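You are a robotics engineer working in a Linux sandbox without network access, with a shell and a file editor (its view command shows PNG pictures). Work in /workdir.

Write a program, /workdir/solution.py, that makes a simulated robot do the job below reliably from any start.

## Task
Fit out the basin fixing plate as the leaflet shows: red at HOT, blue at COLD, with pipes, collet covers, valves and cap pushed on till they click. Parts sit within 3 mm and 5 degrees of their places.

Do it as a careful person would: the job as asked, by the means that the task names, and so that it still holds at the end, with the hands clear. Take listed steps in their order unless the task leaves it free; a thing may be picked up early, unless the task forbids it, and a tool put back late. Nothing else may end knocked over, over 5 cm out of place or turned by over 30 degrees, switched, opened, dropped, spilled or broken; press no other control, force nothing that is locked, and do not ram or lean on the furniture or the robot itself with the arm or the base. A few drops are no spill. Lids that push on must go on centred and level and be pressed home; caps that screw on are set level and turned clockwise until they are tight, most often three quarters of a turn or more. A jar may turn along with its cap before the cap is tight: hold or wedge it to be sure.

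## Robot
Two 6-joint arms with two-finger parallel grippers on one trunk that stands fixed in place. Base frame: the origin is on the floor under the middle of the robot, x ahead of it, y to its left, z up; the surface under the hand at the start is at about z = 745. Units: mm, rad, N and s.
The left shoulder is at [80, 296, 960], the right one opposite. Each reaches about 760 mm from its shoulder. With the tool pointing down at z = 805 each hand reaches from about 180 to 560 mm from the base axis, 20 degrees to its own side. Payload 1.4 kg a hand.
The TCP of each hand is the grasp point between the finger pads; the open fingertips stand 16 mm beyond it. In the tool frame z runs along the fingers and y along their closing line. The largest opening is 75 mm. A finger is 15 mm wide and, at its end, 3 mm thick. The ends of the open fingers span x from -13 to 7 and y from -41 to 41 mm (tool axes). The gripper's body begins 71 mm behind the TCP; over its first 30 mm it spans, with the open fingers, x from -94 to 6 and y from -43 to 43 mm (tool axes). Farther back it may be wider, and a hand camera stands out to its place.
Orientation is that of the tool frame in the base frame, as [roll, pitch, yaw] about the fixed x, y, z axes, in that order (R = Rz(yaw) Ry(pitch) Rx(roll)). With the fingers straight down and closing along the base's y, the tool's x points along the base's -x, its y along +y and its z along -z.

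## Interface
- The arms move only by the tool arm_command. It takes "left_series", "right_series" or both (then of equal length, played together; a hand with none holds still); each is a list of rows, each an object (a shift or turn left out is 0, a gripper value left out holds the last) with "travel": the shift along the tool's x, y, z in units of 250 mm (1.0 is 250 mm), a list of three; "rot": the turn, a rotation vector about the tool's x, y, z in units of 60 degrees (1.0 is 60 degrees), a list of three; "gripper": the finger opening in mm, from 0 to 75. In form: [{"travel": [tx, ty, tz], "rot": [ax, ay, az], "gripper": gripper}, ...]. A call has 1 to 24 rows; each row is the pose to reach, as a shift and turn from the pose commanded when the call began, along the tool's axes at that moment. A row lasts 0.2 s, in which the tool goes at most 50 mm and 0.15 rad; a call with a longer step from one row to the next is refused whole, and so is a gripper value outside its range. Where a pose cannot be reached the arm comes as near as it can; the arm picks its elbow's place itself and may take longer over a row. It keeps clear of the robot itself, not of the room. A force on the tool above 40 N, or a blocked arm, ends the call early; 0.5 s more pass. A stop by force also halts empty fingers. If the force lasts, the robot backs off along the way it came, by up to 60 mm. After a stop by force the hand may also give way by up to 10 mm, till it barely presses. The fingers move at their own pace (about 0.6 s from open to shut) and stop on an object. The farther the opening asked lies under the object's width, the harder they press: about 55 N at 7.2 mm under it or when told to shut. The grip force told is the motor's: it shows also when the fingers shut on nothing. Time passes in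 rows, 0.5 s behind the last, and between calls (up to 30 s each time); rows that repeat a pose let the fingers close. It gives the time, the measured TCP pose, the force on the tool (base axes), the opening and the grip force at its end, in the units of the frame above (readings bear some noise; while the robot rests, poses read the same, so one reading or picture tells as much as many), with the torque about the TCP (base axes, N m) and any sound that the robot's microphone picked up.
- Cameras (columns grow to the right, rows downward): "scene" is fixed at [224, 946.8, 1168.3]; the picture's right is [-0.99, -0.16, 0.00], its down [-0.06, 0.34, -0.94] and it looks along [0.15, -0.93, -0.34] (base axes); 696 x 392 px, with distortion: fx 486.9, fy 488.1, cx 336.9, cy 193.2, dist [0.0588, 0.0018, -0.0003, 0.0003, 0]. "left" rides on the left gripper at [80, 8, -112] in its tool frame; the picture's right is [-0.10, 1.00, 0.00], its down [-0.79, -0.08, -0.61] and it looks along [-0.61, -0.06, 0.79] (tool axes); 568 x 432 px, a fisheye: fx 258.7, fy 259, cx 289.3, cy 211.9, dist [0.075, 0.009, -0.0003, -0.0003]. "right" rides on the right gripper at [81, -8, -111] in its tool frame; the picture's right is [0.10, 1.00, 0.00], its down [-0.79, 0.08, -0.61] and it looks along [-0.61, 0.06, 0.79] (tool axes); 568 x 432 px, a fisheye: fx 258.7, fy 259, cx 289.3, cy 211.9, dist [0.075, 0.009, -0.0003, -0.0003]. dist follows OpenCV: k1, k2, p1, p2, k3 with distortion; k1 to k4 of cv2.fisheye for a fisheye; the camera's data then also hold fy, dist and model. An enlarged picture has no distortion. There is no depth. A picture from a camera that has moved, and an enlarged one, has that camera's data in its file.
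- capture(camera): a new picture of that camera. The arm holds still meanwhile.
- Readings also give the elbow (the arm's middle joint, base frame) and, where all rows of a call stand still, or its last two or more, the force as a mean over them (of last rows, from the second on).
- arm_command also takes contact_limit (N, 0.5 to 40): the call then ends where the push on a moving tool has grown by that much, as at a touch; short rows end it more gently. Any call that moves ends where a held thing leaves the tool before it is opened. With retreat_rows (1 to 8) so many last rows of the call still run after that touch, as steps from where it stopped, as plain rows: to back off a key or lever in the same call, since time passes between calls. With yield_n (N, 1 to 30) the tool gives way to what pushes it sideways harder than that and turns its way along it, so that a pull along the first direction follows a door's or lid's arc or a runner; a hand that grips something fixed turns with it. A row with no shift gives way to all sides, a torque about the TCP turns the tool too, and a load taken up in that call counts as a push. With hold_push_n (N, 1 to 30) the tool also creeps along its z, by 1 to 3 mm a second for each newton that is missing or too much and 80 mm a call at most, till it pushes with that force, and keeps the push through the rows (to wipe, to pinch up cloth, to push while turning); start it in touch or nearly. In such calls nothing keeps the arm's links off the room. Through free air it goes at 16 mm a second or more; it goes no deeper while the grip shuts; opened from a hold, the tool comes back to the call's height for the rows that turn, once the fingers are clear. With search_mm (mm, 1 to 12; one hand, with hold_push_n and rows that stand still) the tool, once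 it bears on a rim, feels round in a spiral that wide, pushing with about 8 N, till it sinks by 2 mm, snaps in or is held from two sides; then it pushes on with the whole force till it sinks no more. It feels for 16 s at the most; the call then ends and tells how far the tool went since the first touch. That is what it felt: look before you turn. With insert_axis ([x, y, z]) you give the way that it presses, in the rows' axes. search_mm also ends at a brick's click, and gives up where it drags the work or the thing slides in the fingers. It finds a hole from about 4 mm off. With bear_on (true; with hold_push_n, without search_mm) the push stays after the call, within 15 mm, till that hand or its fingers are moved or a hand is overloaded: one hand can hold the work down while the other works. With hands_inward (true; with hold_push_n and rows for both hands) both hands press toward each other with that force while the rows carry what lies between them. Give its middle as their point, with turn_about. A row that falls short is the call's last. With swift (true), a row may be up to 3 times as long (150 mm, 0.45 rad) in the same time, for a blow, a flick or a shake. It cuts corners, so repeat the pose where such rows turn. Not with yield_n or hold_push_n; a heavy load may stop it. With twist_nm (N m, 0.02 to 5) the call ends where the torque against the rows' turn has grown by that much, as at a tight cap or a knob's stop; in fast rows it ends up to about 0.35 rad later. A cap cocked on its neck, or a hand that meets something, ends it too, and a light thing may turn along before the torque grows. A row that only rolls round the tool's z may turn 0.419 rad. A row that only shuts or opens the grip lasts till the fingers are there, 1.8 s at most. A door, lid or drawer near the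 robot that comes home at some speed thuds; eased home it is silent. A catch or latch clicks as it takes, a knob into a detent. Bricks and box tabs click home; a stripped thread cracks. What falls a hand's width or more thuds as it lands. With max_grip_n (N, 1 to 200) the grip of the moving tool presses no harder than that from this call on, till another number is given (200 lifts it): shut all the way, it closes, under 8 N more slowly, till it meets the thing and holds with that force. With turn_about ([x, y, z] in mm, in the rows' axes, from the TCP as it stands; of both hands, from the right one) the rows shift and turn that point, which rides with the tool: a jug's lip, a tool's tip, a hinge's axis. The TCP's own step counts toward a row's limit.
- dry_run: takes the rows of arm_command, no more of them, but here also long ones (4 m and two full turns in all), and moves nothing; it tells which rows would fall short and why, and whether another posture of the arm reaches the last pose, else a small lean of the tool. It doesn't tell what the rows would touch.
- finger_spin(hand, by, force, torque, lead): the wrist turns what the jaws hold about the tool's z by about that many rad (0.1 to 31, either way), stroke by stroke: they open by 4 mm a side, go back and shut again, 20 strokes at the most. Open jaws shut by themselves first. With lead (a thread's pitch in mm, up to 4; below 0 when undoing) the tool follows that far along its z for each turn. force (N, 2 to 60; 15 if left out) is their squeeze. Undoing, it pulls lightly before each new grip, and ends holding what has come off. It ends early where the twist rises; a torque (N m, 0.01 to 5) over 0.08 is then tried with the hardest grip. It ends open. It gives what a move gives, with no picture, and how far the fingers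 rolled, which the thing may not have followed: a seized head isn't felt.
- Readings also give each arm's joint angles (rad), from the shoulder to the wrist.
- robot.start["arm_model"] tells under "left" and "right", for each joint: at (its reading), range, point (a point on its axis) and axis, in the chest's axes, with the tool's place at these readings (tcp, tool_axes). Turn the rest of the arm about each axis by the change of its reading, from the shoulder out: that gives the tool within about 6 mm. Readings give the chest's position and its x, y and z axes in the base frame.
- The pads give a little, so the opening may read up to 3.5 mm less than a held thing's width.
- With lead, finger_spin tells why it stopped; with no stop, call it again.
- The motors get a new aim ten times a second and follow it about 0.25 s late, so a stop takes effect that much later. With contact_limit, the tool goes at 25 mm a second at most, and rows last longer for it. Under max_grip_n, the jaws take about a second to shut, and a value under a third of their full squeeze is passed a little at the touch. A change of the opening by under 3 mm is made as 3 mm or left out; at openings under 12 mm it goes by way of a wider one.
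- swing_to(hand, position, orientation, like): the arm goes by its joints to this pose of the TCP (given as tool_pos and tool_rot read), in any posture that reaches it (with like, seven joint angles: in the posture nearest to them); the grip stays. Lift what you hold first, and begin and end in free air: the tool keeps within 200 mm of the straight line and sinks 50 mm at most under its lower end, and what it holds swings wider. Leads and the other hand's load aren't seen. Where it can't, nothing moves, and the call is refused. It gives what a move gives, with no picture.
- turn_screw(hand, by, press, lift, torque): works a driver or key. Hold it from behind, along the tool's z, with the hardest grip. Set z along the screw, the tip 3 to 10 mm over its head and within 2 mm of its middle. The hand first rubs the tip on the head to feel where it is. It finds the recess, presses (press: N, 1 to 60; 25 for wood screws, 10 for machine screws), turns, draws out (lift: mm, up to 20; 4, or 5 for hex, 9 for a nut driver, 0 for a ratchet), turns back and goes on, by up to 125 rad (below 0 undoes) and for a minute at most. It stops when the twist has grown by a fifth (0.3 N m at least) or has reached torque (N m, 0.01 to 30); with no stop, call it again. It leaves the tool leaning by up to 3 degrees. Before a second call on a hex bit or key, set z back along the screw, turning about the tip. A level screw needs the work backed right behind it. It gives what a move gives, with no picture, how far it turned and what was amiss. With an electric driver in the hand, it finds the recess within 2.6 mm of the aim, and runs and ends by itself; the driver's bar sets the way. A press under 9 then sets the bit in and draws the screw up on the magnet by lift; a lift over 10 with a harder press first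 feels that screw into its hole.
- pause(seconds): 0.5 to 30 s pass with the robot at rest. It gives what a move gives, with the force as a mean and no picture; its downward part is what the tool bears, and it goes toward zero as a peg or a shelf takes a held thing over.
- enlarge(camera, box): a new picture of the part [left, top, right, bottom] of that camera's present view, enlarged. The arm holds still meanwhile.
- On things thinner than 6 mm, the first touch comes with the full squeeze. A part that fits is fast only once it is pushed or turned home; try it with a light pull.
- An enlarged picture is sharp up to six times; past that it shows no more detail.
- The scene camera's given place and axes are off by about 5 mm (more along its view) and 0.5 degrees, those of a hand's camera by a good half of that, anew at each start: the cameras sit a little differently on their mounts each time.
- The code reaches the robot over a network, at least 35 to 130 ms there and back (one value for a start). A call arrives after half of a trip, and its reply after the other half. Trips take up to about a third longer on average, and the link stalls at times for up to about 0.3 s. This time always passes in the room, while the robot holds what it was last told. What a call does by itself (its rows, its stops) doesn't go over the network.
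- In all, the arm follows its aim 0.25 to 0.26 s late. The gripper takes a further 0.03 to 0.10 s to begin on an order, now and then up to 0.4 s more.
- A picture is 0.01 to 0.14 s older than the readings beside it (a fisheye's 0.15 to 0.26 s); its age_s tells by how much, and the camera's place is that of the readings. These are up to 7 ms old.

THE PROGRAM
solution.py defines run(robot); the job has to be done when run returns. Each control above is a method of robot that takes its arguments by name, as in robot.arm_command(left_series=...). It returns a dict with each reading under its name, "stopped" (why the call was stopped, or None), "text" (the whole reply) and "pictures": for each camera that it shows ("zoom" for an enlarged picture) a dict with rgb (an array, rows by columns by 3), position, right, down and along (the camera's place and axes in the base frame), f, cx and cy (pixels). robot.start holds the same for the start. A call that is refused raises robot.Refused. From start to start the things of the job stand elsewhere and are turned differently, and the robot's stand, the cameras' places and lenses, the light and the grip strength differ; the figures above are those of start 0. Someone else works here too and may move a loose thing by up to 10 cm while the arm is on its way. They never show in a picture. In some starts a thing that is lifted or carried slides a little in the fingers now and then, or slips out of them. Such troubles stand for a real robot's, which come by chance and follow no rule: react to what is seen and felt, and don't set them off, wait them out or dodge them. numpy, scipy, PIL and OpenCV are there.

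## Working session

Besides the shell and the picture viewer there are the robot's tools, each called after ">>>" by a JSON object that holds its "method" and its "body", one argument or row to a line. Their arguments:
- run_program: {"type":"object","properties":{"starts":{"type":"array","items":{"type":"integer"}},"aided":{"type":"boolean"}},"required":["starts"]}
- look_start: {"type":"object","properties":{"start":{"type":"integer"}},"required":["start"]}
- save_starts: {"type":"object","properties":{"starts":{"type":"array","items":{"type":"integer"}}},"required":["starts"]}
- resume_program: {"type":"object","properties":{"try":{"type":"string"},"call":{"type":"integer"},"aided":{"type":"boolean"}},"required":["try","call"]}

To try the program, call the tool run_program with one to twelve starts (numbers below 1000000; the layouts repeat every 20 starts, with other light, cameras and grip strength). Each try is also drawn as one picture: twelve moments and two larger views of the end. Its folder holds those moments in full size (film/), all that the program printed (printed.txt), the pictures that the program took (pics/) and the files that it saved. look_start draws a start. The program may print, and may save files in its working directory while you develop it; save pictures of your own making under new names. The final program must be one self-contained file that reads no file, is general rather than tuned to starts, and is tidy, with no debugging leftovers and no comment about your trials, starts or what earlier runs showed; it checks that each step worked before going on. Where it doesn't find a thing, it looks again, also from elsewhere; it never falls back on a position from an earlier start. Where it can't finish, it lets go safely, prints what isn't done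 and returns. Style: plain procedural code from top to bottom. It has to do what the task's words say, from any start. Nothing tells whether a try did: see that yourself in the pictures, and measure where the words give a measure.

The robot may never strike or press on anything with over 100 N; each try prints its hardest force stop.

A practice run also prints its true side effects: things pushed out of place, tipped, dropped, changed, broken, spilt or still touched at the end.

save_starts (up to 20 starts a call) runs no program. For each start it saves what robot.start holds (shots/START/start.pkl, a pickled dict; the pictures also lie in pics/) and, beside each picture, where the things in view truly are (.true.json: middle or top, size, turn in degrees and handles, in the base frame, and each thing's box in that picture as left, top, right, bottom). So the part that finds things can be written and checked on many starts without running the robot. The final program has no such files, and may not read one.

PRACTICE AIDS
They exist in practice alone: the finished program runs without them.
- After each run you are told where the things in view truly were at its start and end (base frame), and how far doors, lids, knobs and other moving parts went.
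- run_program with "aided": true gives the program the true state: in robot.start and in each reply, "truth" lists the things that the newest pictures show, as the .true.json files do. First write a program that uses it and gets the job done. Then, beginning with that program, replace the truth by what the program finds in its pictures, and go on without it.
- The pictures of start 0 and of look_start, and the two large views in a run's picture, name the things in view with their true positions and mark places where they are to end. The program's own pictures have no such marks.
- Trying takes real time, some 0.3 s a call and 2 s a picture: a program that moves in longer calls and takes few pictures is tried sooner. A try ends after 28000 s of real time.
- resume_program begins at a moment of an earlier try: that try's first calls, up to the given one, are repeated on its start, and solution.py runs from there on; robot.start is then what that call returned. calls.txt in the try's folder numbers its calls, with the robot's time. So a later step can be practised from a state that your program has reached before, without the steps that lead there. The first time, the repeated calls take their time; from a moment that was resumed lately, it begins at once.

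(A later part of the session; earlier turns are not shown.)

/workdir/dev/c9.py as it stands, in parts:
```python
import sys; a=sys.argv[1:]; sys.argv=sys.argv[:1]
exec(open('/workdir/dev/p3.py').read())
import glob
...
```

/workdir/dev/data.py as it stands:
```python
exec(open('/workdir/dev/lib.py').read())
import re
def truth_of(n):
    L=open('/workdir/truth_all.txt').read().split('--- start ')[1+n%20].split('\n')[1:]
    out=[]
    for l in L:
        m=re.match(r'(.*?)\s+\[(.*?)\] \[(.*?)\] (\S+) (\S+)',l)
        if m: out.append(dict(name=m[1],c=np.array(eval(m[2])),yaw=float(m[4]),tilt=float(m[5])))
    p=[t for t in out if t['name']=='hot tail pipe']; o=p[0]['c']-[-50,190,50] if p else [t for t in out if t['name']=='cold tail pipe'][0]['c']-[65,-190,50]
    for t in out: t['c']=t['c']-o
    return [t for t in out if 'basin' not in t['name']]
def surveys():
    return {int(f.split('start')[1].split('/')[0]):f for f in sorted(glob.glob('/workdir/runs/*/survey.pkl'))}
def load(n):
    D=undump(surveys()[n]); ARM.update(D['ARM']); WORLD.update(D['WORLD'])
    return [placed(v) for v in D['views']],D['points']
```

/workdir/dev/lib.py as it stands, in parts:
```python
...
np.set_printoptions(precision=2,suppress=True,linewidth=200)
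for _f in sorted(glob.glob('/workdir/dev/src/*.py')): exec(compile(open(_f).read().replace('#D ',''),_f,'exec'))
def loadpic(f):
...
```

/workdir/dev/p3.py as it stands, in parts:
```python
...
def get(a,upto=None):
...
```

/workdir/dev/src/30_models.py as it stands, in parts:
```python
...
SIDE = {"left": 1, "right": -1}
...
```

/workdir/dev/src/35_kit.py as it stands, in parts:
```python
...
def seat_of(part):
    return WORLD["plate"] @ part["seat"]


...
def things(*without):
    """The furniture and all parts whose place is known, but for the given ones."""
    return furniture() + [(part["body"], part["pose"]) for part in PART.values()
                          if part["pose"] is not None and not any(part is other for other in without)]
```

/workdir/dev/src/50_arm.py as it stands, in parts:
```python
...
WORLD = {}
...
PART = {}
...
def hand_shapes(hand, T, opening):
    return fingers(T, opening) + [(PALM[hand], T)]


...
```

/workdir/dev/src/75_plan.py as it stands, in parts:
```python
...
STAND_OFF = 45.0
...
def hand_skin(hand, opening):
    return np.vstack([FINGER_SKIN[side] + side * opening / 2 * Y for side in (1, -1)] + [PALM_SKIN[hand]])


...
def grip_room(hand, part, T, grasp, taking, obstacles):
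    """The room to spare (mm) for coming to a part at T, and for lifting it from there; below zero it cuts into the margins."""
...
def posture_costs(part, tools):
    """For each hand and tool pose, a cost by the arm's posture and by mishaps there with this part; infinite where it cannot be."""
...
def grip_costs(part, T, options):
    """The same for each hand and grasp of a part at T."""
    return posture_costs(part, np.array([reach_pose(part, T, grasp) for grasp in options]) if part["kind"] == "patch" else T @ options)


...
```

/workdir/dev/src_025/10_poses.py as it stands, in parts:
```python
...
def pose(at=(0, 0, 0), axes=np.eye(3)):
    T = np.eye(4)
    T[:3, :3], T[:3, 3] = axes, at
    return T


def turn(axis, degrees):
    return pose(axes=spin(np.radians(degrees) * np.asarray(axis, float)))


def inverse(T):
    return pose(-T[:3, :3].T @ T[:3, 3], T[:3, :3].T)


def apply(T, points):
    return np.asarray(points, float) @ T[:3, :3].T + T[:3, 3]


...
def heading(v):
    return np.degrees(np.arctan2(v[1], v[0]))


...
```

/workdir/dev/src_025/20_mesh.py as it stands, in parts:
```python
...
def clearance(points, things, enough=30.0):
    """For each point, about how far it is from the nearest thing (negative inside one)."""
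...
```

```bash
cd /workdir && head -20 dev/p3.py; cat > dev/p10.py <<'EOF'
# python3 dev/p10.py state... : which patch grips work at the rails and at the seat
import sys; A=sys.argv[1:]; sys.argv=sys.argv[:1]
exec(open('/workdir/dev/p3.py').read())
P=_bi.print
alongs=list(range(-120,121,15)); slants=list(range(-60,61,10))
for f in A:
    get(f,'patch'); part=PART['patch']; obs=things(part)
    P(f, 'plate in base', inverse(WORLD['base'])[:3,3].round(), 'patch heading', heading(part['pose'][:3,0]).round())
    T0=part['pose'] if abs(heading(part['pose'][:3,0]))<90 else part['pose']@turn(Z,180)
    rows={}
    for hand,T,taking in (('left',T0,True),('right',T0,True),('left',seat_of(part),False),('right',seat_of(part),False)):
        for roll in (90,-90):
            for s in slants:
                r=''
                for al in alongs:
                    g=pose((-39,al,6))@turn(Z,s)@turn(Y,90)@turn(Z,roll)
                    c=grip_costs(part,T,g[None])[list(SIDE).index(hand),0]
                    if not np.isfinite(c): r+='.'
                    else:
                        sp=grip_room(hand,part,T,g,taking,obs); r+='#' if sp>=0 else '+' if sp>-2 else 'o'
                rows.setdefault(s,[]).append(r)
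    P('     L rails r90 / r-90                    R rails                               L seat                                R seat')
    for s in slants: P('%4d'%s,'  '.join(rows[s]))
EOF
python3 dev/p10.py runs/026_start75/state_patch_219.pkl runs/026_start76/state_patch_*.pkl runs/026_start80/state_patch_*.pkl runs/026_start97/state_patch_*.pkl
```

```text
# planner diagnostics: python3 dev/p3.py state.pkl|N "part name"
import sys,pickle,os
exec(open('/workdir/dev/data.py').read()); os.chdir('/tmp'); exec(open('/workdir/dev/harness.py').read())
def get(a,upto=None):
    if a.endswith('.pkl'): load_state(pickle.load(open('/workdir/'+a,'rb')))
    else:
        D=pickle.load(open('/tmp/parts_%s.pkl'%a,'rb')); S=pickle.load(open('/workdir/runs/014_start0/state_red_pipe_49.pkl','rb'))
        WORLD.update(S['WORLD']); WORLD.update(D['WORLD']); list_parts()
        for h in SIDE: ARM[h]={**S['ARM'][h],**D['ARM'][h],'trail':TRAIL.copy(),'held':None}
        for k,p in D['PART'].items(): PART[k]['pose']=p['pose']
        for k,p in PART.items():
            if k==upto: break
            p.update(pose=seat_of(p),fitted=True)
def why(hand,part,T,grasp,taking,obstacles):
    at,opening=reach_pose(part,T,grasp),opening_for(part,taking); rise,sideways=rise_for(part,T),part['kind']=='patch'
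    checks = [('at',at, opening, 0.7), ('at+3',shifted(at, 3 * Z), opening, 3.5 - 2 * sideways)]+[('back%d'%b,at @ pose(-b * Z), opening, 3.5 - 2 * sideways) for b in (15, 30, STAND_OFF)]+[('up%d'%u,shifted(tipped(T,grasp,1)@grasp if is_low_patch(part,T) else at, u * Z), WIDTH[part["kind"]], 3.5) for u in np.linspace(rise / 3, rise, 3)]
    names=['plate','board','bench','plinth']+['leaflet']*len(WORLD['leaflet'])+[k for k,p in PART.items() if p is not part and p['pose'] is not None]+['itself']
    for tag,place,width,wanted in checks:
        q=motor_angles(hand,place)
        if not ease(q)>.04: return tag,'ease',q.round(2)
runs/026_start75/state_patch_219.pkl plate in base [522. -27. 755.] patch heading -0.0
     L rails r90 / r-90                    R rails                               L seat                                R seat
 -60 ooooooooo........  oooooooooooooooo.  .................  .................  o................  oooo.............  .................  .................
 -50 ooooooo++++oo....  ooooooooooooooooo  .................  .................  o................  oo...............  .................  .................
 -40 ooooooo+#####ooo.  ooooooooooooooooo  .................  .................  oo...............  o................  .................  .................
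 -30 ooooooo+#####oo##  ooooooooooooooo++  .................  .................  oooo.............  o................  ........o........  ..####o..........
 -20 oooooooo+####oo##  ooooooooooooooo##  .................  .................  ooo#oo...........  oo...............  ............###oo  .....#######+oooo
 -10 oooooooooo###oo##  ooooooo+####ooo##  .................  .................  ooo####o.........  ooo..............  ..............#oo  ........#####oooo
   0 ooooooooooo+#oo##  oooooooo####+oo##  .................  .................  ooo#######.......  oo##.............  ................o  ..........o###ooo
  10 ooooooooooooooo+#  oooooooo####+oo##  oooo.............  oo...............  .ooo#########....  oo####...........  .................  .............oooo
  20 ooooooooooooooooo  ooooooooo###+o+##  oooooooo.........  oooo.............  ...o+##########..  oo######.........  .................  ...............oo
  30 ooooooooooooooooo  oooooooooo+#oo+##  ooooooooo........  oooooo...........  ............o##oo  .................  .................  ................o
  40 ooooooooooooooooo  .....oooooo+oo++#  ooooooooo........  ooooooo..........  .................  .................  .................  .................
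  50 .oooooooooooooooo  ........ooooooooo  oooooooo.........  oooooooo.........  .................  .................  .................  .................
  60 ......ooooooooooo  ............ooooo  oooooo...........  ooooooooo........  .................  .................  ................o  .................
runs/026_start76/state_patch_248.pkl plate in base [518. 124. 750.] patch heading 0.0
     L rails r90 / r-90                    R rails                               L seat                                R seat
 -60 .................  ooooooo..........  .................  .................  .................  .................  .................  .................
 -50 ooo..............  oooooooooooo.....  .................  .................  .................  .................  .................  .................
 -40 ooooooo..........  oooooooooooooooo.  .................  .................  .................  .................  .................  .................
 -30 ooooooo+#oo......  ooooooooooooooo++  .................  .................  .................  .................  .................  .................
 -20 oooooooo+####oo..  ooooooooooooooo##  .................  .................  .................  .................  .oo########o.....  oo######.........
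 -10 ooooooooo+++#oo##  oooooooo####ooo##  .................  .................  .................  .................  ....##########+o.  oo########.......
   0 ooooooooooooooo##  oooooooo+###+oo##  .................  .................  .................  .................  ......#########oo  oo#########o.....
  10 ooooooooooooooo+#  ooooooooo+##+oo##  .................  .................  ooo..............  .................  .......o#######oo  ..o##########o...
  20 ooooooooooooooooo  oooooooooo+#+oo##  .................  .................  oooo+#...........  .................  ........oo#####oo  ....oo########oo.
  30 ooooooooooooooooo  ooooooooooo++o+##  .................  .................  .....oooo........  .................  .........oo####oo  ......oo######ooo
  40 ooooooooooooooooo  oooooooooooooo+##  .................  .................  ............o....  .................  .........oo+++#oo  ........oo####+oo
  50 ooooooooooooooooo  ooooooooooooooo++  .................  .................  .................  .................  .......oooooooooo  .........ooooo+oo
  60 ooooooooooooooooo  ...oooooooooooooo  .................  .................  .................  .................  .....oooooooooooo  .........oooooooo
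runs/026_start80/state_patch_238.pkl plate in base [536.  65. 750.] patch heading -0.0
     L rails r90 / r-90                    R rails                               L seat                                R seat
 -60 oooo.............  ooooooooo........  .................  .................  .................  ooo..............  .................  .................
 -50 ooooooo..........  oooooooooooooo...  .................  .................  .................  .................  .................  .................
 -40 oooooo+###o......  ooooooooooooooooo  .................  .................  .................  .................  .................  .................
 -30 oooooo+######ooo.  ooooooooooooooo++  .................  .................  .................  .................  .oooo............  oo#o.............
 -20 ooooooo+#####oo##  ooooooooooooooo##  .................  .................  o................  .................  ....###########oo  oo#########......
 -10 oooooooo++###oo##  ooooooo#####ooo##  .................  .................  oooo.............  .................  ......#########oo  oo###########....
   0 ooooooooooooooo##  ooooooo#####+oo##  .................  .................  ooo##o...........  .................  ........o######oo  ..o###########o..
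  10 ooooooooooooooo+#  oooooooo####+oo##  .................  .................  oooo####o........  oo...............  ..........o####oo  .....o########ooo
  20 ooooooooooooooooo  oooooooo+###+o+##  .................  .................  oooo+######......  oo##.............  ...........o###oo  .......o######ooo
  30 ooooooooooooooooo  oooooooooo+#oo+##  oo...............  .................  ....ooooo######..  ...oo##..........  ...........oo##oo  .........o####ooo
  40 ooooooooooooooooo  ooooooooooo+oo+##  o................  .................  ............oo#oo  .................  ..........ooo+#oo  ..........oo##+oo
  50 ooooooooooooooooo  ..ooooooooooooo++  .................  o................  .................  .................  .........oooooooo  ...........ooo+oo
  60 ooooooooooooooooo  ......ooooooooooo  .................  oo...............  .................  .................  ......ooooooooooo  ...........oooooo
runs/026_start97/state_patch_210.pkl plate in base [575.  -9. 752.] patch heading 0.0
     L rails r90 / r-90                    R rails                               L seat                                R seat
 -60 oooooooooo.......  ooooooooooooooo..  .................  .................  ooo..............  ooooooooo........  .................  .................
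 -50 oooooooo++++oo...  ooooooooooooooooo  .................  .................  ooo..............  oooooo...........  .................  .................
 -40 ooooooooo++##oo#o  ooooooooooooooooo  .................  .................  oooo.............  oooo.............  ..+#oo...........  oo#+o............
 -30 ooooooooooo+#oo##  ooooooooooooooo++  .................  .................  ooooo............  ooo..............  .....########oo..  oo######oooo.....
 -20 ooooooooooooooo##  ooooooooooooooo##  .................  .................  ooo##oo..........  ooo..............  ........#######oo  oo##########+oo..
 -10 ooooooooooooooo##  oooooooo+oooooo##  .................  .................  ooo#####o........  oo#o.............  ..........#####oo  ...o#########oooo
   0 ooooooooooooooooo  oooooooooooooooo#  oo...............  .................  ooo########o.....  oo###o...........  ...........oo##oo  .....oo#######ooo
  10 ooooooooooooooooo  ooooooooooooooooo  ooo..............  .................  ...o##########...  oo#####..........  ............oo#oo  ........oo####ooo
  20 ooooooooooooooooo  ooooooooooooooooo  oooo.............  o................  .....##########oo  oo########.......  .............oooo  ..........oo##ooo
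  30 ooooooooooooooooo  ooooooooooooooooo  oooo.............  oo...............  ..........o####oo  .........o##.....  ............ooooo  ...........oooooo
  40 ooooooooooooooooo  ...oooooooooooooo  oooo.............  oooo.............  .................  .................  ...........oooooo  .............oooo
  50 ...oooooooooooooo  .......oooooooooo  oo...............  oooo.............  .................  .................  .....oooooooooooo  .............oooo
  60 ........ooooooooo  ...........oooooo  .................  oooo.............  .................  .................  ooooooooooooooooo  ............ooooo
```

```bash
cd /workdir && cat > dev/p11.py <<'EOF'
# same-edge hand-over: how far from feasible?
import sys; A=sys.argv[1:]; sys.argv=sys.argv[:1]
exec(open('/workdir/dev/p3.py').read())
P=_bi.print
keys=[(al,s,roll) for al in range(-90,91,15) for s in range(-50,51,10) for roll in (90,-90)]
G=np.array([pose((-39,al,6))@turn(Z,s)@turn(Y,90)@turn(Z,roll) for al,s,roll in keys])
for f in A:
    get(f,'patch'); part=PART['patch']; obs=things(part)
    P(f, 'plate in base', inverse(WORLD['base'])[:3,3].round())
    def ok(hand,T,taking):
        c=grip_costs(part,T,G)[list(SIDE).index(hand)]
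        return [g for g in np.flatnonzero(np.isfinite(c)) if grip_room(hand,part,T,G[g],taking,obs)>-1]
    L,R=ok('left',part['pose'],True),ok('right',seat_of(part),False)
    pk=[(x,y,z,yaw) for x in (450,500,550,600,650) for y in range(-240,241,80) for z in (950,1010,1070) for yaw in range(-60,61,15)]
    places=[WORLD['base']@pose((x,y,z))@turn(Z,yaw) for x,y,z,yaw in pk]
    hold=np.array([posture_costs(part,T@G) for T in places])
    out=[]
    for a in L:
        for b in R:
            if keys[a][0]-keys[b][0]<45: continue
            gap=min(clearance(apply(G[b]@pose(-c*Z),hand_skin('right',50)),hand_shapes('left',G[a]@pose(-l*Z),50)).min() for c,l in ((0,0),(STAND_OFF,0),(0,STAND_OFF)))
            air=hold[:,0,a]+hold[:,1,b]
            out.append((round(float(gap),1),keys[a],keys[b],round(float(air.min()),2),pk[air.argmin()]))
    out.sort(reverse=True)
    for o in out[:4]: P('   ',o)
    good=[o for o in out if o[0]>12 and np.isfinite(o[3])]
    good.sort(key=lambda o:max(abs(o[1][0]),abs(o[2][0])))
    P('   good',len(good),good[:2])
EOF
python3 dev/p11.py $(for s in 75 76 78 79 80 81 94 97 108; do ls runs/026_start$s/state_patch_*.pkl | head -1; done)
```

```text
runs/026_start75/state_patch_219.pkl plate in base [522. -27. 755.]
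    (-20.8, (60, -30, 90), (0, -20, -90), 0.44, (650, -160, 1010, 15))
    (-20.8, (45, -30, 90), (-15, -20, -90), 0.46, (650, 80, 1070, 30))
    (-20.8, (30, -30, 90), (-30, -20, -90), 0.45, (650, 80, 1070, 30))
    (-20.8, (15, -30, 90), (-45, -20, -90), 0.45, (650, -80, 1070, 15))
   good 0 []
runs/026_start76/state_patch_248.pkl plate in base [518. 124. 750.]
    (-6.6, (45, 10, -90), (-75, 10, -90), 0.41, (650, 160, 1010, 0))
    (-7.4, (45, -10, -90), (-30, 10, -90), 0.31, (650, 160, 1010, 15))
    (-7.4, (45, -10, -90), (-90, -10, -90), 0.41, (650, -160, 1010, 0))
    (-7.4, (30, -10, -90), (-45, 10, -90), 0.31, (650, 160, 1010, 15))
   good 0 []
runs/026_start78/state_patch_234.pkl plate in base [528. 121. 749.]
    (-6.6, (45, 10, -90), (-75, 10, -90), 0.43, (650, 160, 1010, 0))
    (-9.2, (45, 0, -90), (-45, 10, -90), 0.39, (650, 160, 1010, 15))
    (-9.2, (45, 0, -90), (-90, 0, -90), 0.42, (650, 160, 1070, 15))
    (-9.2, (30, 0, -90), (-60, 10, -90), 0.39, (650, -160, 1070, -15))
   good 0 []
runs/026_start79/state_patch_239.pkl plate in base [588. 121. 750.]
    (30.0, (60, -30, 90), (-45, 50, -90), 0.24, (500, -80, 1010, -15))
    (26.7, (60, -20, 90), (-45, 50, -90), 0.24, (500, 160, 1070, 0))
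    (26.1, (60, -30, 90), (-75, 30, -90), 0.24, (650, 0, 950, 0))
    (23.9, (60, -30, 90), (-90, 20, -90), 0.24, (650, 160, 1070, 15))
   good 15 [(22.7, (45, -30, 90), (-45, 50, -90), 0.24, (500, -80, 1010, -15)), (12.9, (45, -20, 90), (-45, 50, -90), 0.24, (550, 160, 1010, 0))]
runs/026_start80/state_patch_238.pkl plate in base [536.  65. 750.]
    (-7.4, (45, -10, -90), (-30, 10, -90), 0.3, (650, 160, 1010, 15))
    (-7.4, (45, -10, -90), (-90, -10, -90), 0.39, (650, -160, 1070, 0))
    (-8.4, (45, -10, -90), (0, 20, -90), 0.28, (650, 160, 1010, 15))
    (-9.1, (45, -10, -90), (-45, 0, -90), 0.36, (650, -160, 1070, 0))
   good 0 []
runs/026_start81/state_patch_230.pkl plate in base [528.  62. 752.]
    (-20.8, (-15, -30, 90), (-75, -20, -90), 0.44, (650, -80, 950, 15))
    (-20.8, (-30, -30, 90), (-90, -20, -90), 0.44, (650, 80, 1070, 30))
    (-23.2, (0, -20, 90), (-90, -20, -90), 0.51, (650, 0, 1070, 15))
    (-25.8, (0, 20, -90), (-60, 0, -90), 0.69, (650, -80, 1070, -15))
   good 0 []
runs/026_start94/state_patch_272.pkl plate in base [528.  75. 750.]
    (-7.4, (45, -10, -90), (-30, 10, -90), 0.32, (650, 160, 1010, 15))
    (-7.4, (45, -10, -90), (-90, -10, -90), 0.41, (650, -160, 1070, 0))
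    (-8.4, (45, -10, -90), (0, 20, -90), 0.29, (650, 160, 1010, 15))
    (-9.1, (45, -10, -90), (-45, 0, -90), 0.37, (650, -160, 1070, 0))
   good 0 []
runs/026_start97/state_patch_210.pkl plate in base [575.  -9. 752.]
    (-9.0, (60, -40, 90), (-75, -40, 90), 0.42, (650, -160, 950, 15))
    (-9.0, (45, -40, 90), (-90, -40, 90), 0.41, (650, -160, 950, 15))
    (-10.3, (60, -40, 90), (-90, -40, 90), 0.4, (650, -160, 950, 15))
    (-10.3, (45, -50, 90), (-90, -40, 90), 0.35, (550, -240, 1010, 15))
   good 0 []
runs/026_start108/state_patch_251.pkl plate in base [524. 117. 752.]
    (-12.5, (45, 10, -90), (-90, 0, -90), 0.48, (650, -160, 1070, -15))
    (-12.9, (45, 10, -90), (-30, 20, -90), 0.38, (650, -160, 1070, -15))
    (-14.2, (45, 10, -90), (-60, 10, -90), 0.43, (650, -160, 1070, -15))
    (-20.8, (0, -30, 90), (-60, -20, -90), 0.42, (650, -80, 1010, 15))
   good 0 []
```

```bash
cd /workdir && cp -r dev/src dev/src_026 && awk 'length>124 && !/#D /{print FILENAME": "FNR": "$0}' dev/src/*.py | sed 's#dev/src/##'
```

```text
20_mesh.py: 74:     return dict(hulls=hulls, middles=np.array([hull["middle"] for hull in hulls]), radii=np.array([hull["radius"] for hull in hulls]),
35_kit.py: 31:                           pose=None, last=None, missed=[], mishaps=[], margin_cut=0, clicked=False, broken=False, fitted=False)
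40_fit.py: 131:             total += (edge_offsets(view, pixels, normal, np.maximum(blur * np.linalg.norm(slope, axis=1), 0.8))[1] - 0.25).sum()
50_arm.py: 52:     ahead, across, above = cos * T[..., 0, :3] + sin * T[..., 1, :3], cos * T[..., 1, :3] - sin * T[..., 0, :3], T[..., 2, :3]
50_arm.py: 176:         take_readings(robot.swing_to(hand=hand, position=arm["aim"][:3, 3].tolist(), like=np.insert(arm["q"], 2, 0).tolist(),
50_arm.py: 227:             arm["trail"] = arm["trail"] + np.array([way < 0, way > 0]) * np.where(went, 0.5 * miss, 0.6 * miss + way * LEAST_STEP / 2)
55_calibrate.py: 41:                 agree = cv2.findEssentialMat(A[:, :2] / A[:, 2:], B[:, :2] / B[:, 2:], np.eye(3), cv2.RANSAC, 0.999, 0.004)[1]
55_calibrate.py: 103:         return nudged(pose(middle + (T[:3, 3] - middle) * (1 + x[6] / 100), T[:3, :3]), x[:6] * np.repeat([0.01, 1], 3), middle)
60_find.py: 65:         for tint, (x0, y0, long, wide) in (("red", (-56, PITCH, 9, 22)), ("blue", (-56, -PITCH, 9, 22)), ("plain", (-28, 0, 12, 95))):
65_parts.py: 15:         return [np.eye(4)] + [turn(Z, yaw) @ turn(Y, tilt) for tilt, last in ((30, 360), (90, 180)) for yaw in range(0, last, 45)]
65_parts.py: 37:     gaps = [[clearance(np.c_[grid, np.full(len(grid), z)], solid, 12) for z in (level - 3, level + 16)] for level in LEVELS.values()]
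65_parts.py: 70:         if sum(abs(cell - other).max() < 8 for other, _ in chosen) < 3 and (in_stand or clearance(apply(T, core), others, 1).min() > -2):
65_parts.py: 104:     """T made level on what it stands on or on its seat's axis, if it nearly is so. A lying pipe is rolled till its x points down."""
65_parts.py: 130:         return np.vstack([rows, 10 * np.r_[np.cross(point - apply(T, body["middle"]), normal), normal]]), np.r_[wanted, -10 * gaps.min()]
65_parts.py: 162:         T, found = fit_pose(body, guess, near, others, (4, 3, 2, 1.4, 1, 0.6), near_pose(body, guess, (20, 20, 30), (10, 10, 4)), 100)
65_parts.py: 169:     fits = [(*best_variant(part, T, near, others), colours) for _, colours, T, near in sorted(rough, key=lambda fit: -fit[0])[:2]]
65_parts.py: 193:             T, score = max((T, score), spot(part, views, volume, {layer: ground[layer] for layer in (2, 3, 7)}), key=lambda fit: fit[1])
70_survey.py: 5: PARKINGS = np.array([(swing, *fold, 1.57, 0) for fold in ((-0.3, 1.7, 1.1), (-0.6, 2.3, 0.8)) for swing in (-0.9, -0.45, -1.35)])
70_survey.py: 8:          (520, 60, 930, -30, 35, 0), (450, 60, 930, -65, 25, -40), (400, 80, 920, -25, 5, 60), (330, 150, 880, -20, 10, -60),
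70_survey.py: 14:     postures = [joints_for(hand, pose(np.add((x, y, z), shift) * (1, side, 1), tool_axes(side * azimuth, tilt)) @ turn(Z, side * roll))
70_survey.py: 32:     fits = [fit_pose(PLATE, T, [view], things()[1:], (2, 2, 1.4, 1, 1, 0.7, 0.5, 0.4), near_pose(PLATE, T, (1.5, 1.5, 2), (8, 8, 20), axes))
75_plan.py: 20:     """The least gap (mm) that a posture leaves round the arm and the points it carries; less counts the farther from the tips."""
75_plan.py: 23:     gaps = clearance(apply(T, points), obstacles, 32) - 0.03 * (np.linalg.norm(points * (1, 0, 1) - TIP * Z, axis=1) - 15).clip(0)
75_plan.py: 29:     """Takes the arm by its joints to a posture or a tool pose, over whatever is in the way. Fingers narrow first and widen last."""
75_plan.py: 65:     if not follow(robot, hand, [q for a, b in zip(best, best[1:]) for q in joint_line(a, b)], grip=grip if narrowing else None):
75_plan.py: 79:                          for side in (0, 180) for along in range(-75, 76, 15) for slant in range(-40, 41, 10) for roll in (90, -90)])
75_plan.py: 116:     """The room to spare (mm) for coming to a part at T, and for lifting it from there; below zero it cuts into the margins."""
75_plan.py: 171:             result += [(set_on(part["body"], turn(Z, yaw) @ rest, place), False, 1.0) for yaw in range(0, 360, 30) for rest in lying]
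75_plan.py: 176:     """For each hand and tool pose, a cost by the arm's posture and by mishaps there with this part; infinite where it cannot be."""
75_plan.py: 177:     outline = np.array([(-94, 0, -58, 1), (97, 0, -112, 1), (0, 43, -71, 1), (0, -43, -71, 1), (-44, 0, -200, 1), (-125, 0, -200, 1)], float)
75_plan.py: 195:     return posture_costs(part, np.array([reach_pose(part, T, grasp) for grasp in options]) if part["kind"] == "patch" else T @ options)
75_plan.py: 229:     ways = [(set_on(body, turn(Z, yaw) @ T, np.zeros(3)), tip) for T, tip in zip(turns, tips) if tip < 50 for yaw in range(0, 360, 15)]
75_plan.py: 230:     places = [(shifted(T, place), 0.1 * tip + 0.04 * k) for k, place in enumerate(free_spots(part, avoid)) for T, tip in ways]
75_plan.py: 235:         postures = [motor_angles(hand, at) for at in (T @ grasp, T @ grasp @ pose(-STAND_OFF * Z), shifted(T @ grasp, 50 * Z))]
75_plan.py: 248:     """The first leg (hand, grasp, where to) of the cheapest way, by stopovers if need be, to get a part to its seat; or None.
75_plan.py: 253:     seats = [(seat_of(part) @ turn(Z, yaw), kind not in ("valve", "patch"), 0.0) for yaw in ((0, 180) if kind == "patch" else (0,))]
75_plan.py: 261:         costs[:, 1] += 2 * (options[:, 2, 0] > 0) + (lean / 45) ** 2 + np.where(lean > 46, np.inf if kind == "valve" or started else 6, 0)
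75_plan.py: 314:     places = [WORLD["base"] @ pose((x, y, 1010)) @ turn(Z, yaw) for x in (500, 550) for y in (-80, 0, 80) for yaw in range(0, 360, 30)]
75_plan.py: 321:         ways += [(total[a, b], hand, first[a], second[b], air[:, a, b].argmin()) for a, b in np.argwhere(np.isfinite(total))]
75_plan.py: 327:             if min(grip_room(who, part, T, options[g], True, obstacles) for who, g in ((hand, first), (other, second))) >= 0:
80_skills.py: 6:     """Enlarged pictures from the hand and, across its view, from the scene camera and the other hand unless that is parked."""
80_skills.py: 24:     """A part's pose in close views, sought from several starts round where it was seen, and the share of its edges found."""
80_skills.py: 29:         fits = [fit_pose(body, start, views, others, (3, 2, 1.4, 1, 0.7), near_rest(part, start, (lean, lean, 15), (8, 8, height)), 200)[0]
80_skills.py: 73:         tools = [pose(point + 60 * Z, tool_axes(outward(hand, point) + swing, tilt)) @ pose((-25, 0, -80)) for tilt in (-10, 10, 30, 50)]
80_skills.py: 102:     rounds += [(hand, look_postures(hand, shift)[first::2]) for first, shift in ((0, (0, 0, 40)), (1, (-20, 0, 40))) for hand in hands]
80_skills.py: 166:         views += [dict(view, T=inverse(shift) @ view["T"], hand=[(b, inverse(shift) @ at) for b, at in view["hand"]]) for view in more]
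80_skills.py: 305:     """Pushes the part in the hand straight down with each force (N) in turn, till it clicks or sinks to a depth; then eases off."""
80_skills.py: 372:     """Lowers the part in the hand by short steps, so that it is not wedged where it catches; returns its height over the seat."""
```

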